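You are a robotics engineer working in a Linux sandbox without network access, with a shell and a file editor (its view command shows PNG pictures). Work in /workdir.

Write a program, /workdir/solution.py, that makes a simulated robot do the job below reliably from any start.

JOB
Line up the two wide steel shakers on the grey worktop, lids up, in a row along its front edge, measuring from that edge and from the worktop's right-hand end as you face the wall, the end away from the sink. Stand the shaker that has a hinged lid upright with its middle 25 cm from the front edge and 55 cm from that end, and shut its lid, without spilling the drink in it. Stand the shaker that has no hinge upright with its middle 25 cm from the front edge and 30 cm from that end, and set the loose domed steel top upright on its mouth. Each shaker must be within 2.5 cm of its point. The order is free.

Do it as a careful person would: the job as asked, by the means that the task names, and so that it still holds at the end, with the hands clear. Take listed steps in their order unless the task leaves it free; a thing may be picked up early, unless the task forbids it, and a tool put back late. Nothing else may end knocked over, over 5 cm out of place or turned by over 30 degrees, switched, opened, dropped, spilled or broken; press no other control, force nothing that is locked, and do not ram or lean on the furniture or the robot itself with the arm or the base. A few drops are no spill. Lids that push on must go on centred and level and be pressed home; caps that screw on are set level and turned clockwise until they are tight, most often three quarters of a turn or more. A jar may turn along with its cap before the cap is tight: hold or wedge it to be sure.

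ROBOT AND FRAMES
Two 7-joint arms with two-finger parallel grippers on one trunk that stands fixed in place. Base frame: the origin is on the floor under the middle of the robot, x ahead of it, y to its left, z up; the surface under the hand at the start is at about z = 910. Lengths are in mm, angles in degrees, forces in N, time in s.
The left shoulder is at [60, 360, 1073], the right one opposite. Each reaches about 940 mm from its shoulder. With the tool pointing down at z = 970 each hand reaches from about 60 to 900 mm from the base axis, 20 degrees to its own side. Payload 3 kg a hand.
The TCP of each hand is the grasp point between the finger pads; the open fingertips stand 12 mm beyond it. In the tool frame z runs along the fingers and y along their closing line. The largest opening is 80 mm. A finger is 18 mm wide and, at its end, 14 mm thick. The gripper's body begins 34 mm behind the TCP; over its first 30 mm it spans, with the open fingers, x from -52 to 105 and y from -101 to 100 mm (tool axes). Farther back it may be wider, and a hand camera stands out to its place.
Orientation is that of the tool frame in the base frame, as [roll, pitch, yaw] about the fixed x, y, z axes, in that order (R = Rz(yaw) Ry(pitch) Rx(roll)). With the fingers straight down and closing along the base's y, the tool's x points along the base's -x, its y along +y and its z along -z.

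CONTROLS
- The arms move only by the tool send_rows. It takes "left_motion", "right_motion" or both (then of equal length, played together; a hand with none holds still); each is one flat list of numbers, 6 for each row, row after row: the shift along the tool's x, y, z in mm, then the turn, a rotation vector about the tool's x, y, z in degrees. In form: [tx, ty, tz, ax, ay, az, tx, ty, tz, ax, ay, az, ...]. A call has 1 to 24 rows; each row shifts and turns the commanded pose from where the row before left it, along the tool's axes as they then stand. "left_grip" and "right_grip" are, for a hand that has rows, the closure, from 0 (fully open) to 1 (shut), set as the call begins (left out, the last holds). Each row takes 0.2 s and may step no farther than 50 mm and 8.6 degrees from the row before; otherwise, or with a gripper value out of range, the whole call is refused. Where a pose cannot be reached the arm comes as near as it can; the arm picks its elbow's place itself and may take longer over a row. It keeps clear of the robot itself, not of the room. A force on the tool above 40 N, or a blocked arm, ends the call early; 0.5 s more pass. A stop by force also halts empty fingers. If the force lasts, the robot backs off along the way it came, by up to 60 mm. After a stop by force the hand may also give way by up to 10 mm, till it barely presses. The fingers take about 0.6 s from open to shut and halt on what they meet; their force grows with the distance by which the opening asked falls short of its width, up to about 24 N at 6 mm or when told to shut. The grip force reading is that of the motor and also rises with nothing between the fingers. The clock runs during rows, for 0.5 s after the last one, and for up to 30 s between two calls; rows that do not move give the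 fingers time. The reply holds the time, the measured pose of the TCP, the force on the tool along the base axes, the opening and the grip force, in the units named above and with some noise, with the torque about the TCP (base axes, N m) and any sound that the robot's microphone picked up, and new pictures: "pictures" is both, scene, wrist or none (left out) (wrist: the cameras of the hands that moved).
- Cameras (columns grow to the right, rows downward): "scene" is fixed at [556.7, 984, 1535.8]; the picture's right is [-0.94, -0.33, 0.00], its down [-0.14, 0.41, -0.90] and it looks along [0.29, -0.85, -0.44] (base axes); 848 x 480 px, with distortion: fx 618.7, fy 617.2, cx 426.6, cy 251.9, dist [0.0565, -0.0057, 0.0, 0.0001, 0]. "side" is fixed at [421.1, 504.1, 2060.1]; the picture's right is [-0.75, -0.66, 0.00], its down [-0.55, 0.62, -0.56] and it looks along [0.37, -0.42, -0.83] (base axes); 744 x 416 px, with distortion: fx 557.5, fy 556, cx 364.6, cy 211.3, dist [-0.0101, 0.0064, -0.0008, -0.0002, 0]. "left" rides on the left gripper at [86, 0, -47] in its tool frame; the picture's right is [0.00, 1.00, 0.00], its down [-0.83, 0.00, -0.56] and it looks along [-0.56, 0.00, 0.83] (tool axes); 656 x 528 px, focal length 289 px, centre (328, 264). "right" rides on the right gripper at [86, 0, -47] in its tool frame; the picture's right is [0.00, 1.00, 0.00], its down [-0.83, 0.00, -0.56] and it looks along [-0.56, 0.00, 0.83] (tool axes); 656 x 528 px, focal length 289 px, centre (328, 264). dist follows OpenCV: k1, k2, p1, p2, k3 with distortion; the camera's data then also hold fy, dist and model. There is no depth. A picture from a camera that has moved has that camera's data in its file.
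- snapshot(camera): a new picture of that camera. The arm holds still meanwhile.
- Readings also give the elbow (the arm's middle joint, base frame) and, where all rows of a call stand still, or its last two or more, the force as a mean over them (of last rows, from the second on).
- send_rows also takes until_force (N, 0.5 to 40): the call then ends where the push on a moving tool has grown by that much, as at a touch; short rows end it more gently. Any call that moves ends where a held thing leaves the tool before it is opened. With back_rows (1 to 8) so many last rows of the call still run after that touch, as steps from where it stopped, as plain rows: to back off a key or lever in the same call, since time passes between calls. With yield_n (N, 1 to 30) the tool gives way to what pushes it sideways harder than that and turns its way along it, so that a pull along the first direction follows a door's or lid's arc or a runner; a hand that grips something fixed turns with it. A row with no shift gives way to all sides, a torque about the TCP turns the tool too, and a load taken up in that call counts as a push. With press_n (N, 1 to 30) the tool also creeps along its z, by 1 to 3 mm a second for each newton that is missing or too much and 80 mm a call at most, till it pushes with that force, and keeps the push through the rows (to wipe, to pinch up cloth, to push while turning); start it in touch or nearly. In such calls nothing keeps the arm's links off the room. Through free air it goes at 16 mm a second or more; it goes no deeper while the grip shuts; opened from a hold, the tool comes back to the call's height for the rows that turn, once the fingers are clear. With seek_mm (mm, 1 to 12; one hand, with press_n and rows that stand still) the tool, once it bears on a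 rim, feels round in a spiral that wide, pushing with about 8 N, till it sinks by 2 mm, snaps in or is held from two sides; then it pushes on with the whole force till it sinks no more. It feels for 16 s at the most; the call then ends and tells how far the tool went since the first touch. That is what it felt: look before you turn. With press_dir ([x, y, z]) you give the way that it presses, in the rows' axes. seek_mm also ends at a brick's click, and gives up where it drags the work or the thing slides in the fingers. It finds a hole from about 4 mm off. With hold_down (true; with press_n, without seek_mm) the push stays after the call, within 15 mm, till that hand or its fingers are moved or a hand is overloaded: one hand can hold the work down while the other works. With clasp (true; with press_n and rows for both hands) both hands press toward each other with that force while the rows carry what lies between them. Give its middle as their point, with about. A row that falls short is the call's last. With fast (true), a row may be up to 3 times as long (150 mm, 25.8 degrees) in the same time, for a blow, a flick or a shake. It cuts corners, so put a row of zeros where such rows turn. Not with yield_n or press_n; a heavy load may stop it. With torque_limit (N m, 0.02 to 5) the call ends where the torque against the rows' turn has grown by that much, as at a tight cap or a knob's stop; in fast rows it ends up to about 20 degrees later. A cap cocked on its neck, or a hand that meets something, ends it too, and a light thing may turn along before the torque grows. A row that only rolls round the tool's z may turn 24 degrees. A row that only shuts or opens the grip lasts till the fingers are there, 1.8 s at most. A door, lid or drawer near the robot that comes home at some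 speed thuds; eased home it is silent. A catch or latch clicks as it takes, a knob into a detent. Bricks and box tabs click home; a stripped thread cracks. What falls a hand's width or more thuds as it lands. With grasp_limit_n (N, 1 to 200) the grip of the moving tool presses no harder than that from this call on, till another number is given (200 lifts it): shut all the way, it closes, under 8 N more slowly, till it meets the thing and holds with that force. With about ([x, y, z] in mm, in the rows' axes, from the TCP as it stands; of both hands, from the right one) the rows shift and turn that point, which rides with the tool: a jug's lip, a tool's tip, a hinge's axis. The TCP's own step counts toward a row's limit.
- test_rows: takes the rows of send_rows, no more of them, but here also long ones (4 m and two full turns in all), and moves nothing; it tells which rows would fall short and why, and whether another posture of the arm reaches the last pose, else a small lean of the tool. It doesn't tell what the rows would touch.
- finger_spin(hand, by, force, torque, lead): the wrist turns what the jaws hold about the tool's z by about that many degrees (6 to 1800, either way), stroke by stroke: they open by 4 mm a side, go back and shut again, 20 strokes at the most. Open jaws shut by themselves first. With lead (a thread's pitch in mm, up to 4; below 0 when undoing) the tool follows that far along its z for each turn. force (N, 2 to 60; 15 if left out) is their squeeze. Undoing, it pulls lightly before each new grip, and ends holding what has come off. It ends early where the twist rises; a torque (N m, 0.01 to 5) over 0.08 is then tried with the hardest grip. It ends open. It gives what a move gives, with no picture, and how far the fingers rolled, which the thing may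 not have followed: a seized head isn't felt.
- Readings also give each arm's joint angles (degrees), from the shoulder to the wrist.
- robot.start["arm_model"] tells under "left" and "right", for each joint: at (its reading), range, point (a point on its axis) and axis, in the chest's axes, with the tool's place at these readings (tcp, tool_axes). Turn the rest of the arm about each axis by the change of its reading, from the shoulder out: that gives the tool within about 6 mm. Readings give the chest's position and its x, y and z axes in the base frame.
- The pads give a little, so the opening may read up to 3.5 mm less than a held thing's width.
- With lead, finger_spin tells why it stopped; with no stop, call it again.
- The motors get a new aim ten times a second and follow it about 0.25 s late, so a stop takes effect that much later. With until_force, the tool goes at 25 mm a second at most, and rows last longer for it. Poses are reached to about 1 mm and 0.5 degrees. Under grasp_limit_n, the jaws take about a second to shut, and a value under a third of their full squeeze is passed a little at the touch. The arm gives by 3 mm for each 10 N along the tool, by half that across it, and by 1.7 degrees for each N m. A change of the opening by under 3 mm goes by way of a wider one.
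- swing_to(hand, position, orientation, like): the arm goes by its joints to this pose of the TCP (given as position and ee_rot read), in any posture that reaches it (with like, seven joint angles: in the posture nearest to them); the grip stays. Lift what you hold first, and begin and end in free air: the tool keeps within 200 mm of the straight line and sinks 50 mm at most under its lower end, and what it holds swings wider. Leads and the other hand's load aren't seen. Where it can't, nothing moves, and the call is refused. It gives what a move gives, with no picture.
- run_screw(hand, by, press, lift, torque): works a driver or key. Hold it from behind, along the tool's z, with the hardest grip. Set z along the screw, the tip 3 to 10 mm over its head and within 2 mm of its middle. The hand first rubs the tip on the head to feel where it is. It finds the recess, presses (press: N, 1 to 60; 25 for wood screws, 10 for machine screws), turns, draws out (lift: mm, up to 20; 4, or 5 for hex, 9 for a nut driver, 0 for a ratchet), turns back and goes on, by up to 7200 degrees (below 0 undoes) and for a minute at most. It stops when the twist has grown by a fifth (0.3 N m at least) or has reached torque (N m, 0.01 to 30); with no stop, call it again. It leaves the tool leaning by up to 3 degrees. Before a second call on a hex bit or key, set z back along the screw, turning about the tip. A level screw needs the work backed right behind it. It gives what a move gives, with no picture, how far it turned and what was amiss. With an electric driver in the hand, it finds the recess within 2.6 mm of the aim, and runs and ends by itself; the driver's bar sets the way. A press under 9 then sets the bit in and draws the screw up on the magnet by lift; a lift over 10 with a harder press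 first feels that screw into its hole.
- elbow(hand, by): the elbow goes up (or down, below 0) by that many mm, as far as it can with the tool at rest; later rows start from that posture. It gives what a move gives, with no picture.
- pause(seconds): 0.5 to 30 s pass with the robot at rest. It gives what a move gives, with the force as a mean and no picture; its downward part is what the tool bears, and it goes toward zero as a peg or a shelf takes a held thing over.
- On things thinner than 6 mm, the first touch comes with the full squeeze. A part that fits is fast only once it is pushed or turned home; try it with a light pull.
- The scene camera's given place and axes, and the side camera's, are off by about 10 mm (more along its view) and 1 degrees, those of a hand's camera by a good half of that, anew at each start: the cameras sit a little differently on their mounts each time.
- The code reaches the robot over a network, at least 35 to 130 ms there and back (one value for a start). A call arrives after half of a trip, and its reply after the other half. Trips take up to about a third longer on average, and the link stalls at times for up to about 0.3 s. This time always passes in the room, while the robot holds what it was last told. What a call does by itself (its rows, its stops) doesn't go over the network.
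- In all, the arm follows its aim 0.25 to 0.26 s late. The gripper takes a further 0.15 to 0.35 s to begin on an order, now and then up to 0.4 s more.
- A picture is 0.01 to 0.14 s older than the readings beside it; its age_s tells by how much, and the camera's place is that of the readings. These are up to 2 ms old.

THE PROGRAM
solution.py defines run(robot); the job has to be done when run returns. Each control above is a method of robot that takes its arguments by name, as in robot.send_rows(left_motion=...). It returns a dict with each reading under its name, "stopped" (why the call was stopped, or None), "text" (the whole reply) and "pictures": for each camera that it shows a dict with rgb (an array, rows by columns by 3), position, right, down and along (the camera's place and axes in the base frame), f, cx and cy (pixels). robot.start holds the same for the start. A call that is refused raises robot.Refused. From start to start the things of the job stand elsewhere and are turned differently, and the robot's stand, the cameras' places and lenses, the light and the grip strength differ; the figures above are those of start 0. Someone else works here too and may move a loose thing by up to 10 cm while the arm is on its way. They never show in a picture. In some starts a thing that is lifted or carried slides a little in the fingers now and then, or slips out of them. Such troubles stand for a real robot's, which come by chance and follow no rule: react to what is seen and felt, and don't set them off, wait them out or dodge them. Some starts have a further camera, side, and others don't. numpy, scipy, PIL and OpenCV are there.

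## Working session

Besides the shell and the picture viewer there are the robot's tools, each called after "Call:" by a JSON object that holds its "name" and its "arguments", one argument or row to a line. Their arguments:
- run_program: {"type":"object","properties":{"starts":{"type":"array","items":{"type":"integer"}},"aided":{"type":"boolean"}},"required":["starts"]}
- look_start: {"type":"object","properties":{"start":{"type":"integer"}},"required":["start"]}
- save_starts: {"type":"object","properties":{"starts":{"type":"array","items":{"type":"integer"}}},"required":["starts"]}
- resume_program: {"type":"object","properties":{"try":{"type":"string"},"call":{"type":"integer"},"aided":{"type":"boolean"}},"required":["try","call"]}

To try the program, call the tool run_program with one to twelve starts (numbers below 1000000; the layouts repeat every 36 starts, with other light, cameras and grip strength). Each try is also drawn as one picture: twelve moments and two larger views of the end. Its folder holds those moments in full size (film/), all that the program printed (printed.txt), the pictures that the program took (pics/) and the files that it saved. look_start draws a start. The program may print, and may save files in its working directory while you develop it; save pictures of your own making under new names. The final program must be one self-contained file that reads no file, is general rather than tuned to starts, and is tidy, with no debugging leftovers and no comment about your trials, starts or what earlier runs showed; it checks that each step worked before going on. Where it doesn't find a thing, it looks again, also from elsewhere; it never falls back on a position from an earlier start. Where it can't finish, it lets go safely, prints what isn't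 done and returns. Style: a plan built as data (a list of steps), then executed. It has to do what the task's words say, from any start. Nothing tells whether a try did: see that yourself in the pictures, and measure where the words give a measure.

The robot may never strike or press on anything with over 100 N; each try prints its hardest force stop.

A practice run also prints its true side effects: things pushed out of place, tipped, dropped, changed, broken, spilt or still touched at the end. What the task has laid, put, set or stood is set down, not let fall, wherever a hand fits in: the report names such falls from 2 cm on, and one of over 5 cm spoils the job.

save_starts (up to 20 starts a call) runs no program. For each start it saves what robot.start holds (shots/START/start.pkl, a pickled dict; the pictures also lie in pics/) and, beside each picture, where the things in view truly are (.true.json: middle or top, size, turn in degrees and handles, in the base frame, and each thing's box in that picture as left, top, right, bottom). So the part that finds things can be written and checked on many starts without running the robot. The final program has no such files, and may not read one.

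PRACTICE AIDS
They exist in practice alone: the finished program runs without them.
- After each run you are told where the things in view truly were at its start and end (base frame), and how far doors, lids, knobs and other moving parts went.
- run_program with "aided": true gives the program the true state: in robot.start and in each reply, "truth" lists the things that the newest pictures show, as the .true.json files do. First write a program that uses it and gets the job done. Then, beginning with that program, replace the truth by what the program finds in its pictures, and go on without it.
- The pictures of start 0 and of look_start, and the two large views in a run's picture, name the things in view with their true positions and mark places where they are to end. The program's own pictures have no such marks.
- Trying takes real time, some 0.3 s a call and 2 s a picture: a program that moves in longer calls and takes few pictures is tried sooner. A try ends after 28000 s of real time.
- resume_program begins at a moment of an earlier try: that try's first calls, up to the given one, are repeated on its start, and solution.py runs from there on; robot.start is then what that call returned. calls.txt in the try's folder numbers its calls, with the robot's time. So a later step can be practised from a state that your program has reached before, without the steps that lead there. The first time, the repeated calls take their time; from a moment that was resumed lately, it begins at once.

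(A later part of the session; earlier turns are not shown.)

View /workdir/pics/z.png

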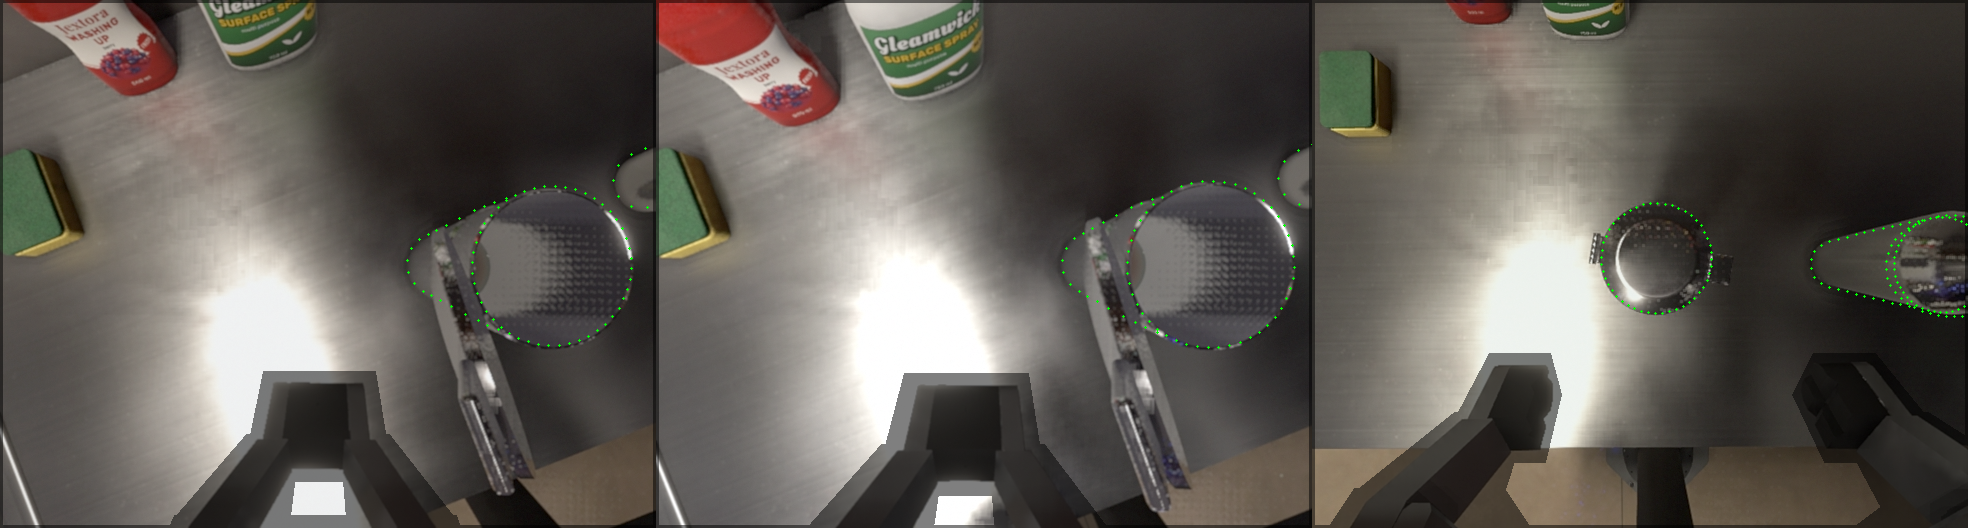

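```bash
cd /workdir && ls && cat mk.sh && wc -l src/* && cat src/00_head.py src/10_vision.py
```

```text
brief.sh
crop.py
dev
kin.py
margins.py
mk.sh
mont.py
old
pics
prof.py
runs
shots
solution.py
src
start0
summ.py
t1.py
t10.py
t11.py
t2.py
t3.py
t4.py
t5.py
t6.py
t7.py
t8.py
t9.py
tr.sh
vt.py
cd /workdir; cat src/0* src/1* src/2* src/3* $1 > solution.py; python3 -c "import ast;ast.parse(open('solution.py').read())"; date
  136 src/00_head.py
  183 src/10_vision.py
  149 src/20_arm.py
  430 src/30_job.py
  898 total
"""Line up two steel shakers on the worktop, shut the hinged lid and set the loose top on.

The shakers are wider than the jaws, so each is pinched by its rim. Things are found by matching
the outlines of their known shapes in the pictures of the hand cameras.
Lengths are in mm, angles in degrees and forces in N, in the robot's base frame unless noted.
"""
import itertools
from collections import Counter, namedtuple
from functools import partial

import cv2
import numpy as np
from scipy import ndimage
from scipy.spatial.transform import Rotation

WORKTOP_Z = 910.0
UP = np.array([0.0, 0.0, 1.0])
UPRIGHT = np.eye(3)


class Setback(Exception):
    """An action could not go on as planned."""


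# ---------------------------------------------------------------------------- geometry

def turn(axis, degrees):
    return Rotation.from_rotvec(np.radians(degrees) * np.asarray(axis, float)).as_matrix()


def righting(axis):
    """The least turn that brings this direction upright."""
    pivot = np.cross(axis, UP)
    return turn(pivot / (np.linalg.norm(pivot) + 1e-12), slant(axis))


def slant(axis):
    return np.degrees(np.arccos(np.clip(axis[2], -1, 1)))


def level(degrees):
    """The level unit vector with this bearing."""
    return np.array([np.cos(np.radians(degrees)), np.sin(np.radians(degrees)), 0.0])


def bearing(vector):
    return np.degrees(np.arctan2(vector[1], vector[0]))


def at_height(point, z):
    return np.array([point[0], point[1], z])


def gap(a, b):
    """The level distance between points."""
    return np.linalg.norm(np.asarray(a)[..., :2] - np.asarray(b)[..., :2], axis=-1)


def spread(reach, step):
    """Evenly spaced offsets to both sides of zero."""
    count = int(np.ceil(reach / step))
    return np.arange(-count, count + 1) * float(step)


# ---------------------------------------------------------------------------- shapes
# A shape is a list of convex parts, each a cloud of points.

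def rings(*profile):
    """Points on the circles (radius, height) of a turned part."""
    angle = np.linspace(0, 2 * np.pi, 72, endpoint=False)
    return np.vstack([np.c_[r * np.cos(angle), r * np.sin(angle), np.full(72, float(z))]
                      for r, z in profile])


def block(xs, ys, zs):
    return np.array(list(itertools.product(xs, ys, zs)), float)


def posed(parts, place, axes=UPRIGHT):
    return [part @ axes.T + place for part in parts]


PLAIN_SHAPE = [rings((41.2, 142)), rings((29.3, 0), (30.8, 3), (35.4, 53), (39.2, 99), (41.2, 142))]
HINGED_SHAPE = [rings((43.1, 165)), rings((32, 0), (33.5, 4), (37.5, 60), (42.2, 118), (43.1, 165))]
TOP_SHAPE = [rings((22, 61), (22, 87), (20.8, 90.5), (10, 92.5)),
             rings((39.3, 0), (42.5, 10), (42.5, 19), (38.4, 30), (33, 40), (21.5, 54))]
HINGE_OUT, HINGE_HEIGHT = 48.0, 168.0
SPIGOT = 10.0


def lid_shape(hinge_bearing, opening):
    """The lid's disc and tab, about the foot of its shaker."""
    disc = rings((43, -1.8), (43, 2.2), (33, -1.8), (20, -1.8)) - [HINGE_OUT, 0, 0]
    tab = block((-90, -105), (-10.7, 10.7), (2, 4))
    swung = posed([disc, tab], [HINGE_OUT, 0, HINGE_HEIGHT], turn([0, 1, 0], opening))
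    return posed(swung, 0, turn(UP, hinge_bearing))


def finger_shape(opening, margin=0.0):
    """Pads, backs and shank faces of both fingers, in tool axes; with a margin, all that they hide."""
    if margin:
        parts = [block((-9 - margin, 9 + margin), (-margin, 15 + margin), (-7 - margin, 10 + margin)),
                 np.vstack([block((-9, 9 + margin), (8 - margin, 16 + margin), (-6,)),
                            block((-11, 11 + margin), (9 - margin, 26 + margin), (-23,))]),
                 block((-11, 11 + margin), (-margin, 26 + margin), (-22, -36))]
    else:
        parts = [block((-8.7, 8.7), (0.3, 9.5), (-6.3, 9.5)),
                 block((-8.7, 8.7), (9.5, 14.8), (-6.3, 9.5)),
                 np.vstack([block((9,), (8.5, 16), (-6.5,)), block((10.4,), (20, 26), (-23.4,))])]
    return [(part + [0, opening / 2, 0]) * [1, side, 1] for side in (-1, 1) for part in parts]


# The gripper's face, its body, the camera and the wrist, in tool axes.
HAND_SHAPE = [block((-17, 17), (-102, 102), (-34, -52)), block((-28, 28), (-102, 102), (-50, -100)),
              block((30, 108), (-22, 22), (-32, -78)), block((-52, 52), (-52, 52), (-62, -150)),
              block((-65, 65), (-65, 65), (-150, -270))]


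class Thing:
    """A thing of the job, with the pose of the middle of its foot as last seen."""

    def __init__(self, name, shape):
        self.name, self.shape = name, shape
        self.height = max(part[:, 2].max() for part in shape)
        self.radius = max(part[:, 0].max() for part in shape)
        self.foot, self.axes = None, UPRIGHT
        self.lid = None
        self.fresh = False

    @property
    def parts(self):
        return self.shape + (lid_shape(*self.lid) if self.lid else [])

    @property
    def body(self):
        return posed(self.parts, self.foot, self.axes)


# ---------------------------------------------------------------------------- seeing

Match = namedtuple("Match", "quality place axes")
SEEN = 0.42
WELL_SEEN = 0.55


class View:
    """A hand camera's picture with its edges."""

    def __init__(self, picture, eye_error=0.0):
        self.eye = np.array(picture["position"], float) - eye_error
        self.axes = np.array([picture[key] for key in ("right", "down", "along")], float)
        self.focal = float(picture["f"])
        self.centre = np.array([picture["cx"], picture["cy"]], float) - 0.5
        rgb = np.asarray(picture["rgb"], np.float32)
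        self.colour = np.log(cv2.GaussianBlur(rgb, (0, 0), 0.8) + 12)
        grey = self.colour.mean(axis=2)
        gx, gy = (cv2.Scharr(grey, cv2.CV_32F, *order) / 32 for order in ((1, 0), (0, 1)))
        self.slope = np.dstack([gx, gy])
        xx, yy, xy = (cv2.GaussianBlur(a * b, (0, 0), 1.2) for a, b in ((gx, gx), (gy, gy), (gx, gy)))
        self.noise = float(np.sqrt(np.median(xx + yy))) + 1e-4
        strength = xx + yy + (3 * self.noise) ** 2
        self.grain = np.dstack([(xx - yy) / strength, 2 * xy / strength])
        self.clear = np.zeros(grey.shape, np.uint8)
        self.clear[3:-3, 3:-3] = 1

    def project(self, points):
        local = (points - self.eye) @ self.axes.T
        return self.focal * local[..., :2] / np.maximum(local[..., 2:], 5.0) + self.centre

    def hide(self, parts):
        """Leave out what lies behind these parts."""
        for part in parts:
            cv2.fillConvexPoly(self.clear, cv2.convexHull(self.project(part).astype(np.int32)), 0)

    def pixels(self, uv):
        """Rows and columns of picture points, and which of them are in clear sight."""
        rows = np.clip(np.rint(uv[..., 1]), 0, self.clear.shape[0] - 1).astype(int)
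        columns = np.clip(np.rint(uv[..., 0]), 0, self.clear.shape[1] - 1).astype(int)
        return rows, columns, self.clear[rows, columns]

    def outline(self, parts, count=48):
        """Points on the unhidden outlines of the parts, and their normals in the picture."""
        points, normals, nearer = [], [], []
        for part in sorted(parts, key=lambda cloud: np.linalg.norm(cloud.mean(axis=0) - self.eye)):
            uv = self.project(part)
            loop = cv2.convexHull(uv.astype(np.float32), returnPoints=False).ravel()
            loop = np.r_[loop, loop[0]]
            sides = np.diff(uv[loop], axis=0)
            lengths = np.linalg.norm(sides, axis=1) + 1e-9
            outward = np.c_[sides[:, 1], -sides[:, 0]] / lengths[:, None]
            run = np.r_[0, np.cumsum(lengths)]
            samples = count if len(part) > 8 else count // 3
            spots = (np.arange(samples) + 0.5) * run[-1] / samples
            i = np.searchsorted(run, spots) - 1
            share = ((spots - run[i]) / lengths[i])[:, None]
            found = (1 - share) * part[loop[i]] + share * part[loop[i + 1]]
            shown = np.ones(samples, bool)
            for cover, reach in nearer:
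                shown &= (self.project(found) @ cover.T - reach).max(axis=1) > 2.0
            points.append(found[shown])
            normals.append(outward[i][shown])
            nearer.append((outward, (outward * uv[loop[:-1]]).sum(axis=1)))
        return np.vstack(points), np.vstack(normals)

    def agreement(self, points, normals):
        """How well the picture's edges run along an outline, and the share of it in sight."""
        rows, columns, clear = self.pixels(self.project(points))
        double = np.c_[normals[:, 0] ** 2 - normals[:, 1] ** 2, 2 * normals[:, 0] * normals[:, 1]]
        along = (self.grain[rows, columns] * double).sum(axis=-1)
        return (along * clear).mean(axis=-1), clear.mean(axis=-1)

    def match(self, parts):
        score, seen = self.agreement(*self.outline(parts))
        return score / max(seen, 0.5)

    def sweep(self, parts, xs, ys, cell):
        """The agreement and the share in sight for parts shifted to each place of a level grid."""
        score, seen = np.zeros((2, len(xs), len(ys)))
        for i, j in itertools.product(range(0, len(xs), cell), range(0, len(ys), cell)):
            x, y = np.meshgrid(xs[i:i + cell], ys[j:j + cell], indexing="ij")
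            shifts = np.dstack([x, y, np.zeros_like(x)])
            middle = shifts.mean(axis=(0, 1))
            points, normals = self.outline(posed(parts, middle))
            score[i:i + cell, j:j + cell], seen[i:i + cell, j:j + cell] = self.agreement(
                points + (shifts - middle)[:, :, None], normals)
        return score, seen

    def edge_offsets(self, points, normals, reach):
        """How far along each normal the nearest good edge lies, in pixels, and its weight."""
        steps = spread(reach + 2, 0.25)
        uv = self.project(points)
        line = (uv[:, None] + steps[:, None] * normals[:, None]).astype(np.float32)
        slope = cv2.remap(self.slope, line[..., 0], line[..., 1], cv2.INTER_LINEAR)
        across = ndimage.gaussian_filter1d(np.abs((slope * normals[:, None]).sum(axis=-1)), 3.5, axis=1)
        peak = (across == ndimage.maximum_filter1d(across, 3, axis=1)) & (np.abs(steps) <= reach)
        quality = peak * across / (across + 3 * self.noise)
        best = (quality * np.exp(-0.5 * (steps / reach) ** 2)).argmax(axis=1)
        return steps[best], quality[np.arange(len(best)), best] * self.pixels(uv)[2]

    def fit(self, parts, place, axes, shifts, pivots=()):
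        """Refine a pose by shifts along, and turns about, the given directions."""
        for reach in (5.0, 4.0, 3.0, 2.0, 2.0):
            points, normals = self.outline(posed(parts, place, axes), 120)
            offsets, trust = self.edge_offsets(points, normals, reach)
            moves = list(shifts) + [np.radians(np.cross(pivot, points - place)) for pivot in pivots]
            uv = self.project(points)
            effect = np.array([((self.project(points + move) - uv) * normals).sum(axis=1) for move in moves])
            change = np.zeros(len(moves))
            for _ in range(5):
                weight = trust / (1 + ((offsets - change @ effect) / (reach / 3)) ** 2)
                change = np.linalg.solve((effect * weight) @ effect.T + 0.05 * np.eye(len(moves)),
                                         (effect * weight) @ offsets)
            place = place + change[:len(shifts)] @ shifts
            for pivot, angle in zip(pivots, change[len(shifts):]):
                axes = turn(pivot, angle) @ axes
        return Match(self.match(posed(parts, place, axes)), place, axes)

    def find(self, parts, near, reach, rises=(0,), stances=(UPRIGHT,), pivots=()):
        """The best match within a level reach of a place, over the given rises and stances."""
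        distance = np.linalg.norm(np.vstack(posed(parts, near, stances[0])) - self.eye, axis=1).min()
        xs, ys = (c + spread(reach, 3 * max(distance, 70) / self.focal) for c in near[:2])
        best = Match(-1, near, stances[0])
        for rise, axes in itertools.product(rises, stances):
            score, seen = self.sweep(posed(parts, (near[2] + rise) * UP, axes), xs, ys, 17)
            score /= np.maximum(seen, 0.5)
            i, j = np.unravel_index(score.argmax(), score.shape)
            if score[i, j] > best.quality:
                best = Match(score[i, j], np.array([xs[i], ys[j], near[2] + rise]), axes)
        return self.fit(parts, best.place, best.axes, np.eye(3)[:3 if len(rises) > 1 else 2], pivots)


def match_map(views, parts, xs, ys):
    """For each place of a level grid, how well all views together show the parts there."""
    total, sight = 0.0, 0.0
    for view in views:
        score, seen = view.sweep(parts, xs, ys, 10)
        total = total + ndimage.maximum_filter(score, 3)
        sight = sight + seen
    return total / (sight + 0.5)


def find_raised_lid(view, foot):
    """The bearing of the hinge and how far the lid stands open, or None if no raised lid shows."""
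    def match(pose):
        return view.match(posed(lid_shape(*pose), foot))

    rough = sorted(itertools.product(range(-180, 180, 5), (50, 62, 74, 86, 100, 108, 114, 120)), key=match)
    best = max(((hinge + a, min(opening + b, 120)) for hinge, opening in rough[-3:]
                for a in spread(3, 1.5) for b in spread(6, 2)), key=match)
    return best if match(best) > SEEN else None


def find_corner(views):
    """The worktop's front right corner, with axes that point inward, leftward and up."""
    depth, width = np.arange(380, 1000, 2.0), np.arange(-800, 300, 2.0)
    best = Match(-1, None, None)
    for heading in spread(8, 0.5):
        grid = depth[:, None, None] * level(heading) + width[:, None] * level(heading + 90) + WORKTOP_Z * UP
        steps, sight = np.zeros((2, 2, len(depth), len(width)), np.float32)
        for view in views:
            uv = view.project(grid).astype(np.float32)
            flat = cv2.remap(view.colour, uv[..., 0], uv[..., 1], cv2.INTER_LINEAR)
            clear = ndimage.minimum_filter(view.pixels(uv)[2], 9)
            for axis in (0, 1):
                kernel = np.array([[1, 1, 1, 0, -1, -1, -1]], np.float32) / 3
                change = cv2.filter2D(flat, -1, kernel if axis else kernel.T)
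                size = np.hypot(change.mean(axis=2), 2 * (change[..., 0] - change[..., 2]))
                steps[axis] += clear * size / (size + 0.2)
                sight[axis] += clear
        legs = []
        for axis, count in ((0, 275), (1, 111)):
            leg, seen = (ndimage.uniform_filter1d(a[axis], count, 1 - axis, mode="constant", origin=-(count // 2))
                         for a in (steps, sight))
            legs.append(leg / np.maximum(seen, 0.8))
        score = np.sqrt(np.maximum(legs[0] * legs[1], 0))
        i, j = np.unravel_index(score.argmax(), score.shape)
        if score[i, j] > best.quality:
            best = Match(score[i, j], grid[i, j], turn(UP, heading))
    return best
```

```bash
cd /workdir && cat src/20_arm.py
```

```text
# ---------------------------------------------------------------------------- the arms

TRAVEL_Z = WORKTOP_Z + 310.0
LOOK_TILT = 34.0
CAMERA = np.array([86.0, 0.0, -47.0])
STILL = np.zeros(6)


def tool_axes(heading, tilt=LOOK_TILT, lean=0.0):
    """Fingers down, tilted toward the heading, with the camera on the far side; lean tips them left."""
    return turn(UP, heading) @ turn([1, 0, 0], lean) @ turn([0, 1, 0], -tilt) @ np.diag([1.0, -1.0, -1.0])


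def clearance(position, axes, opening, obstacles):
    """How near the hand in this pose comes to a cloud of points."""
    local = (obstacles[gap(obstacles, position) < 330] - position) @ axes
    boxes = HAND_SHAPE + [block((-10, 10), (-opening / 2 - 22, opening / 2 + 22), (12, -34))]
    return min(np.linalg.norm(local - np.clip(local, box.min(axis=0), box.max(axis=0)), axis=1).min(initial=99)
               for box in boxes)


def rows_between(start, goal, shares):
    """Rows along the straight line from one pose to another, ending at these shares of the way."""
    spin = Rotation.from_matrix(start[1].T @ goal[1]).as_rotvec()
    shift = start[1].T @ (goal[0] - start[0])
    return [np.r_[Rotation.from_rotvec(-a * spin).apply(shift), np.degrees(spin)] * (b - a)
            for a, b in zip(shares, shares[1:])]


class Arm:
    """One arm with its hand and camera."""

    def __init__(self, robot, hand):
        self.robot, self.hand = robot, hand
        self.reading = robot.start
        self.shoulder = np.add(robot.start["chest position"], robot.start["arm_model"][hand]["point"][1])
        self.outward = 1 if hand == "left" else -1
        self.mount_errors = []

    @property
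    def position(self):
        return np.array(self.reading[self.hand + "_position"], float)

    @property
    def axes(self):
        return Rotation.from_euler("xyz", self.reading[self.hand + "_ee_rot"], degrees=True).as_matrix()

    @property
    def opening(self):
        return float(self.reading[self.hand + "_gripper_width"])

    def spare_reach(self, position, axes):
        """How much farther from the shoulder the wrist could go than it does in this pose."""
        flange = position - 207 * axes[:, 2] - self.shoulder
        across = flange - (flange @ axes[:, 2]) * axes[:, 2]
        return 716 - np.linalg.norm(flange - 88 * across / np.linalg.norm(across))

    def within_reach(self, position, axes):
        """The place nearest to this one, toward the shoulder, that the tool can reach."""
        for _ in range(40):
            if self.spare_reach(position, axes) > 12:
                break
            position = position - 8 * level(bearing(position - self.shoulder))
        return position

    def can_follow(self, *poses):
        poses = [(self.position, self.axes), *poses]
        rows = [rows_between(start, goal, (0, 0.5, 1)) for start, goal in zip(poses, poses[1:])]
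        return "fall short" not in self.robot.test_rows(**{self.hand + "_motion": np.ravel(rows).tolist()})["text"]

    def send(self, rows, opening=None, **options):
        """Play the rows. True if nothing stopped them."""
        if opening is not None:
            options[self.hand + "_grip"] = 1 - opening / 80
        for i in range(0, len(rows), 24):
            motion = {self.hand + "_motion": np.ravel(rows[i:i + 24]).tolist()}
            self.reading = self.robot.send_rows(**motion, **options)
            if self.reading["stopped"]:
                return False
        return True

    def move(self, *poses, step=40.0, smooth=False, **options):
        """Go through the poses in rows no longer than step. True if nothing stopped the tool."""
        poses, rows = [(self.position, self.axes), *poses], []
        for start, goal in zip(poses, poses[1:]):
            whole = rows_between(start, goal, (0, 1))[0]
            count = max(np.linalg.norm(whole[:3]) / step, np.linalg.norm(whole[3:]) / min(8.0, step / 3), 1)
            shares = np.linspace(0, 1, int(np.ceil(count * (np.pi / 2 if smooth else 1))) + 1)
            rows += rows_between(start, goal, (1 - np.cos(np.pi * shares)) / 2 if smooth else shares)
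        return self.send(rows + [STILL], **options)

    def reach(self, *poses, **options):
        """Go through the poses, and make sure that the tool got there."""
        if not self.move(*poses, **options):
            raise Setback(f"the {self.hand} hand was {self.reading['stopped']}")
        if np.linalg.norm(self.position - poses[-1][0]) > 12:
            raise Setback(f"the {self.hand} hand fell short")

    def set_opening(self, opening):
        self.send([STILL] * 5, opening=opening)

    def load(self):
        """The weight that hangs on the tool."""
        self.send([STILL] * 4)
        return -self.reading[self.hand + "_mean force"][2]

    def view(self):
        """A new picture. Where the open fingers show in it tells how the camera sits on its mount."""
        picture = self.robot.snapshot(camera=self.hand)["pictures"][self.hand]
        if len(self.mount_errors) < 3 and self.opening > 75 and self.position[2] > TRAVEL_Z - 20:
            fingers = View(picture).find(finger_shape(self.opening), self.position, 16, spread(24, 1.5), [self.axes])
            if fingers.quality > 0.3:
                self.mount_errors.append(self.axes.T @ (fingers.place - self.position))
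        view = View(picture, self.axes @ np.median(self.mount_errors or [np.zeros(3)], axis=0))
        view.hide(posed(finger_shape(self.opening, 1.5) + HAND_SHAPE[:1], self.position, self.axes))
        return view

    def face_camera_out(self):
        """Roll the hand until its camera is on the far side, the way that the last joint allows."""
        roll = np.degrees(np.arctan2(self.axes[0, 1], self.axes[0, 0]))
        if abs(roll) > 90:
            roll = self.outward * ((self.outward * roll) % 360)
            self.send([np.r_[0, 0, 0, 0, 0, roll / 12]] * 12, opening=80)

    def over(self, position, axes):
        """The pose at travel height from which the tool comes down to a place."""
        return self.within_reach(at_height(position, TRAVEL_Z), axes), axes

    def rise(self):
        """Back out of the things, straight up at first."""
        if self.position[2] < TRAVEL_Z - 10:
            clear = at_height(self.position, min(self.position[2] + 40, TRAVEL_Z))
            self.move((clear, self.axes), self.over(clear, self.axes), step=25)

    def look_down(self, place, z=TRAVEL_Z, heading=0.0):
        """A view from over a place."""
        axes = tool_axes(heading)
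        pose = self.within_reach(at_height(place - axes @ CAMERA, z), axes), axes
        self.rise()
        self.reach(*([self.over(*pose), pose] if z < TRAVEL_Z else [pose]), opening=80)
        return self.view()

    def park(self):
        self.rise()
        place = np.array([560.0, self.shoulder[1] + 40 * self.outward, TRAVEL_Z + 50])
        if np.linalg.norm(self.position - place) > 10:
            self.move((place, tool_axes(0)))
```

```bash
cd /workdir && cat src/30_job.py
```

```text
# ---------------------------------------------------------------------------- the job

LIFT = 10.0
FELT = 0.7
HOVER = 24.0
CROSSING = SPIGOT + 35.0
LID_GIVE = 6.0
CAP_GRIP = 75.0
TILTS = (20, 27, 34, 41, 48, 55, 62)
SURVEYS = [{"right": [(680, -380, 0), (740, -120, 0)], "left": [(780, 120, 0), (800, 320, 0)]},
           {"right": [(600, -500, -20), (800, -400, 20), (800, -150, 20)],
            "left": [(640, 0, -20), (820, 200, -20), (780, 430, 15)]}]

Grip = namedtuple("Grip", "offset axes opening widths awkwardness")
Hold = namedtuple("Hold", "arm thing grip offset stance")


def rim_grips(shaker):
    """Pinches of the wall at one side of the mouth, as deep as the gripper's face allows."""
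    for side, heading, tilt in itertools.product((-1, 1), range(-60, 71, 5), TILTS):
        depth = min(16.0, 35 * np.cos(np.radians(tilt)) - 15 * np.sin(np.radians(tilt)) - 4)
        offset = (shaker.height - depth) * UP + (shaker.radius - 2) * level(heading + 90 * side)
        yield Grip(offset, tool_axes(heading, tilt, -4 * side), 34, (1.5, 14), ((tilt - 29) / 8.5) ** 2)


def cap_grips(top):
    """Grips across the small cap on the dome."""
    for heading, tilt in itertools.product(range(-90, 91, 10), TILTS):
        yield Grip(CAP_GRIP * top.axes[:, 2], tool_axes(heading, tilt), 80, (36, 52), ((tilt - 34) / 7) ** 2)


class Job:
    """What is known of the worktop, and the actions and checks that the plan is made of."""

    def __init__(self, robot):
        self.right, self.left = Arm(robot, "right"), Arm(robot, "left")
        self.plain = Thing("plain shaker", PLAIN_SHAPE)
        self.hinged = Thing("hinged shaker", HINGED_SHAPE)
        self.top = Thing("domed top", TOP_SHAPE)
        self.things = [self.top, self.plain, self.hinged]
        self.corner = None
        self.hold = None
        self.lid_pushed = self.lid_pressed = self.looked_over = False

    def point(self, from_front, from_end):
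        return self.corner.place + self.corner.axes @ [from_front, from_end, 0]

    def seat(self):
        """Where the top's foot lies when it sits in the plain shaker's mouth."""
        return self.plain.foot + (self.plain.height - SPIGOT) * UP

    def top_is_up(self):
        return self.top.foot is not None and self.top.foot[2] > WORKTOP_Z + 60

    def others(self, thing):
        return [other for other in self.things if other is not thing and other.foot is not None]

    def use(self, arm):
        """Get the other arm out of this one's way."""
        (self.left if arm is self.right else self.right).park()
        return arm

    def arm_for(self, thing):
        return self.use(self.left if thing is self.hinged else self.right)

    # ------------------------------------------------------------------------ finding things

    def survey(self):
        """Look over the whole worktop, then from elsewhere, till all that is missing has been seen."""
        for places in SURVEYS:
            views = [self.use(arm).look_down(np.array([x, y, 0.0]), TRAVEL_Z + 50, heading)
                     for arm in (self.left, self.right) for x, y, heading in places[arm.hand]]
            if self.corner or self.measure_corner(views[-len(places["right"]):]):
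                for thing in self.things:
                    if not self.is_found(thing):
                        self.spot(thing, views)
            if all(map(self.is_found, self.things)):
                return

    def measure_corner(self, views):
        """Find the worktop's corner in views from high up, then measure it from close by."""
        rough = find_corner(views)
        if rough.quality < WELL_SEEN:
            return False
        close = find_corner([self.right.look_down(rough.place + rough.axes @ [40, along, 0], WORKTOP_Z + 130)
                             for along in (90, 450)])
        self.corner = close if close.quality > WELL_SEEN and gap(close.place, rough.place) < 25 else rough
        return True

    def spot(self, thing, views):
        """Find a thing that stands anywhere on the worktop, clear of the other ones."""
        xs, ys = (c + np.arange(30, far, 4.0) for c, far in zip(self.corner.place, (530, 950)))
        quality = match_map(views, posed(thing.shape, WORKTOP_Z * UP), xs, ys).ravel()
        places = block(xs, ys, [WORKTOP_Z])
        for other in self.others(thing):
            quality[gap(places, other.foot) < 70] = 0
        if quality.max() > SEEN:
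            thing.foot, thing.axes = places[quality.argmax()], UPRIGHT

    def sight(self, thing):
        """Unless its pose is fresh, look at a thing from above, and from elsewhere if it doesn't show."""
        aslant = 100 * level(0) * (thing is self.top and self.top_is_up())
        for z, heading, reach in ((TRAVEL_Z, 0, 130), (TRAVEL_Z + 50, 25, 180)):
            if not thing.fresh:
                view = self.arm_for(thing).look_down(thing.foot - aslant, z, heading)
                thing.fresh = self.follow(thing, view, 20, self.lid_pushed) or self.follow(thing, view, reach)
                if thing.fresh and thing is self.hinged:
                    thing.fresh = self.follow_lid(view)
        if not thing.fresh:
            thing.foot = None
            raise Setback(f"the {thing.name} is not where it was")

    def follow(self, thing, view, reach, with_lid=False):
        """Update a thing's place from a view. False if it doesn't show within reach of the last one."""
        if thing is self.top:
            return self.follow_top(view, reach)
        match = view.find(thing.parts if with_lid else thing.shape, thing.foot, reach)
        taken = [other.foot for other in self.others(thing) if other is not self.top]
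        if match.quality < SEEN or any(gap(match.place, foot) < 60 for foot in taken):
            return False
        thing.foot = match.place
        return True

    def follow_lid(self, view):
        """The lid is either seen raised, or has been pushed down."""
        raised = find_raised_lid(view, self.hinged.foot)
        if raised:
            self.hinged.lid, self.lid_pushed, self.lid_pressed = raised, False, False
        return bool(raised) or self.lid_pushed

    def follow_top(self, view, reach):
        """The top may stand on the worktop, or sit level or askew on the plain shaker's mouth."""
        matches = [view.find(TOP_SHAPE, at_height(self.top.foot, WORKTOP_Z), reach)]
        if self.is_found(self.plain) and gap(self.top.foot, self.plain.foot) < reach + 10:
            slants = [turn(level(way), angle) for angle in (6, 12, 18) for way in range(0, 360, 30)]
            seated = view.find(TOP_SHAPE, self.seat(), 10)
            askew = view.find(TOP_SHAPE, self.seat(), 10, (0, 5, 10), slants, np.eye(3)[:2])
            matches.append(askew if askew.quality > seated.quality + 0.08 else seated)
        match = max(matches, key=lambda found: found.quality)
        if match.quality < SEEN:
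            return False
        self.top.foot, self.top.axes = match.place, match.axes
        return True

    def see_top_and_mouth(self):
        """Measure the held top and the plain shaker's mouth in one picture."""
        arm, top = self.hold.arm, self.top
        view = arm.view()
        across, slides = arm.axes[:, 1], np.arange(-36, 4, 3)
        swings = [turn(across, angle) @ top.axes for angle in spread(12, 4)]
        straight = view.find(TOP_SHAPE, top.foot, 6, slides, [top.axes])
        swung = view.find(TOP_SHAPE, top.foot, 14, slides, swings, [across])
        match = swung if swung.quality > straight.quality + 0.15 else straight
        if match.quality < WELL_SEEN:
            return False
        top.foot, top.axes = match.place, match.axes
        self.note_hold(arm, top, self.hold.grip)
        view.hide(top.body)
        return self.follow(self.plain, view, 15)

    # ------------------------------------------------------------------------ handling things

    def disturb(self, place):
        """Whatever stands near a place where a hand works has to be looked at again."""
        self.looked_over = False
        for thing in self.things:
            thing.fresh = thing.fresh and gap(thing.foot, place) > 200

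    def obstacles(self, thing):
        """Points on the other things and along the clutter at the wall."""
        wall = [self.point(500, along) + z * UP for along in range(450, 1000, 25) for z in range(0, 280, 25)]
        return np.vstack(wall + [part for other in self.others(thing) for part in other.body])

    def choose_grip(self, arm, thing, goal):
        """The roomiest grip with which the arm can take the thing and bring its foot to the goal."""
        fixed = near = self.obstacles(thing)
        if thing.lid:
            near = np.vstack([fixed, *posed(lid_shape(*thing.lid), thing.foot + LID_GIVE * level(thing.lid[0]))])
        natural = bearing(thing.foot - arm.shoulder) / 2
        ranked = []
        for grip in cap_grips(thing) if thing is self.top else rim_grips(thing):
            start, end = thing.foot + grip.offset, goal + grip.offset
            hover = at_height(start, thing.foot[2] + thing.height + HOVER)
            spare = min(arm.spare_reach(place, grip.axes) for place in (hover, end + 25 * UP))
            if spare < 2:
                continue
            way_down = [*np.linspace(arm.over(hover, grip.axes)[0], hover, 4), start]
            room = min(clearance(end, grip.axes, grip.opening, fixed),
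                       *(clearance(place, grip.axes, grip.opening, near) for place in way_down))
            if room > 1:
                twist = abs(bearing(grip.axes[:, 0]) - natural)
                merit = min(room, 15) + min(spare, 24) / 4 - twist / 10 - grip.awkwardness
                ranked.append((merit, grip, [way_down[0], hover, start, end, end + 25 * UP]))
        for _, grip, places in sorted(ranked, key=lambda entry: -entry[0])[:25]:
            if arm.can_follow(*[(place, grip.axes) for place in places]):
                return grip
        raise Setback(f"there is no way to grip the {thing.name}")

    def take(self, thing, goal):
        """Come down on a thing, watching that it stays there, and grip it."""
        self.disturb(thing.foot)
        arm = self.arm_for(thing)
        grip = self.choose_grip(arm, thing, goal)
        hover = at_height(thing.foot + grip.offset, thing.foot[2] + thing.height + HOVER)
        high = arm.over(hover, grip.axes)[0]
        arm.reach((high, grip.axes), opening=grip.opening)
        summit = np.vstack(thing.body)[:, 2].max()
        for above in np.arange(0, summit + HOVER + 1 - hover[2], 40)[::-1]:
            stage = hover + (high - hover) * above / (high[2] - hover[2])
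            arm.reach((stage, grip.axes), step=25, until_force=2)
            if not self.follow(thing, arm.view(), 8, with_lid=True):
                raise Setback(f"the {thing.name} is no longer under the hand")
        target = thing.foot + grip.offset
        arm.reach((at_height(target, hover[2] - 5), grip.axes), (target, grip.axes), step=10, until_force=2)
        arm.set_opening(0)
        self.note_hold(arm, thing, grip)
        self.check_hold()

    def note_hold(self, arm, thing, grip):
        self.hold = Hold(arm, thing, grip, arm.axes.T @ (thing.foot - arm.position), arm.axes.T @ thing.axes)

    def check_hold(self):
        """Update the held thing's pose, and make sure that it is still between the fingers."""
        arm, thing, grip, offset, stance = self.hold
        thing.foot, thing.axes = arm.position + arm.axes @ offset, arm.axes @ stance
        if not grip.widths[0] < arm.opening < grip.widths[1]:
            self.let_go()
            raise Setback(f"the fingers don't hold the {thing.name}")

    def bring(self, *places, **options):
        """Move the held thing, upright, with its foot through these places. True if nothing stopped it."""
        arm, thing = self.hold[:2]
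        correction = righting(thing.axes[:, 2])
        grip = correction @ (arm.position - thing.foot)
        free = arm.move(*[(place + grip, correction @ arm.axes) for place in places], **options)
        self.check_hold()
        return free

    def set_down(self):
        """Lower the held thing till something bears it, and let go."""
        self.bring(at_height(self.hold.thing.foot, WORKTOP_Z - 8), step=3, until_force=2.5)
        self.let_go()

    def let_go(self):
        arm, thing, grip = self.hold[:3]
        self.hold = None
        thing.foot, thing.axes = at_height(thing.foot, WORKTOP_Z), UPRIGHT
        self.disturb(thing.foot)
        arm.set_opening(grip.opening)
        arm.rise()

    def carry(self, thing, goal):
        """Move a thing to a place on the worktop, lifting it no more than it takes."""
        self.take(thing, goal)
        self.put(goal, LIFT + SPIGOT * (thing is self.top and self.top_is_up()))

    def put(self, goal, lift):
        """Take the held thing toward the goal for as long as it hangs freely and firmly, and set it down."""
        arm, thing = self.hold[:2]
        if self.bring(thing.foot + lift * UP, step=5) and arm.load() > FELT:
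            self.bring(at_height(goal, thing.foot[2]), step=15, until_force=FELT)
        self.set_down()

    def get_clear(self):
        """Put down whatever is held and take the hands out from among the things."""
        if self.hold:
            self.set_down()
        for arm in (self.left, self.right):
            arm.rise()

    # ------------------------------------------------------------------------ steps and their checks

    @staticmethod
    def is_found(thing):
        return thing.foot is not None

    def way_is_clear(self, point):
        """The plain shaker is on its point already, or can get there without meeting the top."""
        if self.stands(self.plain, point):
            return True
        return gap(np.linspace(self.plain.foot, self.point(*point), 20), self.top.foot).min() > 95

    def spare_place(self):
        """A free place for the top, near its shaker."""
        places = [self.point(*point) for point in ((250, 135), (110, 200), (390, 200))]
        return max(places, key=lambda place: min(160, gap(place, self.plain.foot)))

    def put_top_aside(self):
        self.carry(self.top, self.spare_place())

    def stands(self, shaker, point):
        """Whether a shaker is on its point. An open one, which can be gripped again, has to be well on it."""
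        if shaker is self.plain and self.is_found(self.top):
            self.sight(self.top)
        if shaker is self.plain and self.top_is_up():
            shaker.foot = at_height(self.top.foot, WORKTOP_Z)
        else:
            self.sight(shaker)
        covered = self.top_is_up() if shaker is self.plain else self.lid_pushed
        return gap(shaker.foot, self.point(*point)) < (21 if covered else 10)

    def stand(self, shaker, point):
        if shaker is self.hinged and self.lid_pushed:
            raise Setback("its lid is down, so that its rim can't be gripped")
        self.carry(shaker, self.point(*point))

    def lid_is_shut(self):
        self.sight(self.hinged)
        return self.lid_pressed

    def shut_lid(self):
        """Push the lid over along its arc with the shut fingertips, then press it down."""
        shaker = self.hinged
        self.disturb(shaker.foot)
        arm = self.arm_for(shaker)
        hinge, opening = shaker.lid
        inward = -level(hinge)
        axes = tool_axes(np.clip(hinge - 110, -35, 40))

        def behind(angle, radius=86.0, off=16.0):
            cos, sin = np.cos(np.radians(angle)), np.sin(np.radians(angle))
            across, up = radius * cos - off * sin - HINGE_OUT, radius * sin + off * cos + HINGE_HEIGHT
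            return shaker.foot + across * inward + up * UP, axes

        start = behind(opening)[0] - 35 * inward, axes
        arm.reach(arm.over(*start), opening=0)
        arm.reach(start, step=15, until_force=2)
        if not self.follow(shaker, arm.view(), 8, with_lid=True):
            raise Setback(f"the {shaker.name} is no longer by the hand")
        shaker.lid, self.lid_pushed = (hinge, 0.0), True
        arm.reach(*[behind(angle) for angle in np.r_[np.arange(opening - 2, 12, -7), 12]], step=12)
        touched = not arm.move(behind(0, 70, 4), step=2, until_force=8)
        self.lid_pressed = touched and arm.position[2] < behind(0, 70, 30)[0][2]
        arm.rise()

    def top_is_on(self):
        self.sight(self.top)
        return self.top_is_up() and slant(self.top.axes[:, 2]) < 4

    def put_top_on(self):
        """Lift the top beside the shaker, see how it hangs, and ease it into the mouth."""
        top, plain = self.top, self.plain
        self.take(top, self.seat())
        ahead = level(bearing(self.hold.arm.axes[:, 0]))
        side = level(bearing(level(bearing(top.foot - plain.foot)) - 2 * ahead))
        for _ in range(3):
            z = max(self.seat()[2] + CROSSING, top.foot[2] + 18)
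            self.bring(at_height(top.foot, z), at_height(plain.foot + 100 * side, z), step=30, smooth=True)
            if not self.see_top_and_mouth():
                break
            if self.ease_top_in():
                self.let_go()
                return
        self.put(self.spare_place(), 0)

    def ease_top_in(self):
        """Lower the top over the mouth, and a little to each side if it meets the rim. True if it sits."""
        top, seat = self.top, self.seat()
        z = max(top.foot[2], seat[2] + SPIGOT + 8)
        for aside in [0 * UP] + [2 * level(way) for way in (0, 120, 240)]:
            self.bring(at_height(top.foot, z), at_height(seat + aside, z), step=25, smooth=True)
            if self.bring(seat + aside - 6 * UP, step=2.5, until_force=3):
                return False
            if top.foot[2] < seat[2] + SPIGOT / 2:
                return True
            z = top.foot[2] + 6
        return False

    def look_over(self):
        """Have all things looked at anew by the checks of the other steps."""
        for thing in self.things:
            thing.fresh = False
        self.looked_over = True


# ---------------------------------------------------------------------------- the plan

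Step = namedtuple("Step", "aim needs is_done act attempts", defaults=[10])
PLAIN_POINT, HINGED_POINT = (250, 300), (250, 550)


def make_plan(job):
    plain, hinged, top = job.plain, job.hinged, job.top
    return [
        Step("find the domed top", [], partial(job.is_found, top), job.survey, 3),
        Step("find the plain shaker", [], partial(job.is_found, plain), job.survey, 3),
        Step("find the hinged shaker", [], partial(job.is_found, hinged), job.survey, 3),
        Step("have the domed top out of the plain shaker's way", [plain, top],
             partial(job.way_is_clear, PLAIN_POINT), job.put_top_aside),
        Step("stand the plain shaker on its point", [plain],
             partial(job.stands, plain, PLAIN_POINT), partial(job.stand, plain, PLAIN_POINT)),
        Step("stand the hinged shaker on its point", [hinged],
             partial(job.stands, hinged, HINGED_POINT), partial(job.stand, hinged, HINGED_POINT)),
        Step("shut the hinged lid", [hinged], job.lid_is_shut, job.shut_lid),
        Step("set the domed top on the plain shaker", [plain, top], job.top_is_on, job.put_top_on),
        Step("see that it all still holds", [], lambda: job.looked_over, job.look_over),
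    ]


def execute(plan, job, robot):
    """Act on the first step whose check fails, over and over. Returns the steps that had to be given up."""
    made = Counter()
    while True:
        open_steps = [step for step in plan
                      if made[step.aim] <= step.attempts and all(map(job.is_found, step.needs))]
        for step in open_steps:
            try:
                job.get_clear()
                if step.is_done():
                    continue
                if made[step.aim] < step.attempts:
                    step.act()
            except (Setback, robot.Refused) as setback:
                print(f"{step.aim}: {setback}")
            made[step.aim] += 1
            break
        else:
            return [step for step in plan if step not in open_steps]


def run(robot):
    job = Job(robot)
    for arm in (job.left, job.right):
        arm.face_camera_out()
    for step in execute(make_plan(job), job, robot):
        print("Not done:", step.aim)
    for arm in (job.left, job.right):
        arm.park()
```

```bash
cd /workdir && cat dev/wrap.py && cat margins.py && cat t9.py && cat brief.sh tr.sh && ls runs | tail -40 && ls runs/016_start131 | head -20
```

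```text
# ======================= development logging
import pickle, sys
np.set_printoptions(precision=1, suppress=True, linewidth=200)
_run = run
def run(robot):
    log=[]; trace=open('trace.txt','w'); S={'truth':{}, 't':0}
    def note(*a): print(f"{S['t']:6.1f}",*a,file=trace,flush=True)
    def keep(r):
        if 't' in r: S['t']=r['t']
        for t in r.get('truth',[]) or []: S['truth'][t['name']]=t
    class R:
        def __getattr__(s,n): return getattr(robot,n)
        def send_rows(s,**k):
            r=robot.send_rows(**k); S['t']=r['t']; h='left' if 'left_motion' in k else 'right'
            note('   ',sys._getframe(2).f_code.co_name,h[0],len(k[h+'_motion'])//6,r[h+'_position'],np.round(r[h+'_ee_rot']),'F',r[h+'_wrist_force'],'T',r[h+'_ft_torque'],'w',r[h+'_gripper_width'],(r['stopped'] or '')[:90],[r[x] for x in r if 'hear' in x or 'sound' in x] or '')
            return r
        def snapshot(s,camera):
            r=robot.snapshot(camera=camera); keep(r); p=dict(r['pictures'][camera]); p['rgb']=cv2.imencode('.png',p['rgb'])[1]
            a=getattr(S['job'],camera); log.append(dict(tag=sys._getframe(2).f_code.co_name,pic=p,truth=r.get('truth',[]),tcp=a.position,axes=a.axes,opening=a.opening,hand=camera,t=S['t']))
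            note('  pic',len(log)-1,camera); return r
    N={'plain shaker':'cocktail shaker','hinged shaker':'steel shaker','domed top':'shaker top'}
    def err(th):
        t=S['truth'].get(N[th.name])
        if th.foot is None: return f'{th.name} None'
        o=f"{th.name} {th.foot} slant {slant(th.axes[:,2]):.1f}"
        if t: o+=f" ERR {th.foot+th.axes[:,2]*th.height/2-t['centre']} true tilt {t.get('tilt')}"
        if th.lid: o+=f" lid {np.array(th.lid)} true {S['truth'].get('shaker lid',{}).get('now')}"
        return o
    def spy(cls,name,after):
        f=getattr(cls,name)
        def g(self,*a,**k):
            r=f(self,*a,**k); note(name,after(self,r,*a)); return r
        setattr(cls,name,g)
    init=Job.__init__
    def _init(self,r): S['job']=self; init(self,r)
    Job.__init__=_init
    spy(View,'find',lambda s,r,parts,near,reach,*a:f"reach {reach} q {r.quality:.2f} {r.place} slant {slant(r.axes[:,2]):.1f}")
    spy(Job,'follow',lambda s,r,th,*a:f"{r} {err(th)}")
    spy(Job,'spot',lambda s,r,th,*a:f"{err(th)} corner {s.corner.place} {s.corner.quality:.2f} {bearing(s.corner.axes[:,0])}")
    spy(Arm,'load',lambda s,r:f'{r:.2f}')
    _fc=find_corner
    def fc(v):
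        r=_fc(v); note('corner',r.place,f'{r.quality:.2f}',bearing(r.axes[:,0])); return r
    globals()['find_corner']=fc
    spy(Job,'choose_grip',lambda s,r,*a:f"head {bearing(r.axes[:,0]):.0f} tilt {slant(-r.axes[:,2]):.0f} off {r.offset}")
    spy(Job,'see_top_and_mouth',lambda s,r,*a:f"{r} {err(s.top)}")
    spy(Job,'follow_lid',lambda s,r,*a:f"{r} {err(s.hinged)} {s.lid_pressed}")
    _p=print
    globals()['print']=lambda *a,**k:_p(*a,**k) if k else (_p(*a),note('PRINT',*a))
    try: _run(R())
    finally:
        for e in log: e['err']=np.median(getattr(S['job'],e['hand']).mount_errors or [np.zeros(3)],axis=0)
        pickle.dump(log,open('log.pkl','wb'))
import glob,re,sys,collections,numpy as np
Q=collections.defaultdict(list)
for d in sorted(sum([glob.glob(f'runs/{r}_start*') for r in sys.argv[1:]],[])):
    qs=[]
    for l in open(d+'/trace.txt'):
        m=re.search(r' find reach (\d+) q ([\d.-]+)',l)
        if m: qs.append((int(m[1]),float(m[2]))); continue
        m=re.search(r' follow (True|False) (\w+) \w+ \[(.*?)\].*?(lid \[.*?\])?( true|$)',l)
        if m and qs:
            up=float(m[3].split()[2])>950; lid=re.search(r'lid \[(.*?)\]',l); shut=bool(lid) and float(lid[1].split()[1])==0
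            Q[(m[2],m[1],qs[0][0] if m[2]=='domed' else qs[-1][0],'up' if up else 'shut' if shut else '')].append((max(q for _,q in qs) if m[2]=='domed' else qs[-1][1],d[5:],l.split()[0]))
        if ' pic ' in l or m: qs=[]
for k,v in sorted(Q.items()):
    v.sort(); print(k,len(v),'median',v[len(v)//2][0],v[:2] if k[1]=='True' else v[-2:])
from vt import *
from mont import mont
import sys
ims=[]
for a in sys.argv[1:]:
    run,t=a.split(':'); L=loadlog('runs/'+run)
    e=min(L,key=lambda e:abs(e['t']-float(t))); v=view_of(e); T=e['T']
    print({n:(T[n]['centre'],T[n].get('tilt')) for n in NAMES if n in T},e['tcp'])
    ims.append(draw(v,[posed(NAMES[n],np.array(T[n]['centre'])-[0,0,NAMES[n][0][:,2].max()/2]) for n in NAMES if n in T and not T[n].get('tilt')],1))
mont(ims,'pics/z.png',min(3,len(ims)),656,528,1)
# brief.sh RUN : key events of each try
for d in runs/$1_start*; do echo "== $d: $(grep -E 'PRINT|choose_grip|left the tool|see_top|corner \[' $d/trace.txt | grep -v spot | sed 's/  */ /g; s/off \[.*//; s/domed top \[[^]]*\]//; s/ F \[.* w / w /; s/choose_grip head/G/; s/tilt //; s/see_top_and_mouth/TM/; s/ERR.*//; s/corner \[\(.*\) 910. *\]/K \1/' | cut -c1-110 | tr '\n' '|')"; done
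# tr.sh run from to
grep -v ' find ' runs/$1/trace.txt | awk -v a=$2 -v b=$3 '$1>=a && $1<=b' | grep -v ' pic ' | sed 's/the force on the tool changed.*the/FORCE/; s/  */ /g' | cut -c1-190
011_start12
012_start1
012_start16
012_start19
012_start30
012_start4
012_start40
012_start41
012_start5
013_start0
014_start16
014_start28
014_start4
014_start40
014_start5
014_start52
015_start110
015_start111
015_start114
015_start115
015_start117
015_start118
015_start119
015_start122
015_start123
015_start125
015_start126
015_start128
016_start129
016_start130
016_start131
016_start132
016_start133
016_start134
016_start135
016_start137
016_start139
016_start140
016_start141
016_start142
calls.txt
film
film.png
log.pkl
pics
printed.txt
solution.py
trace.txt
```

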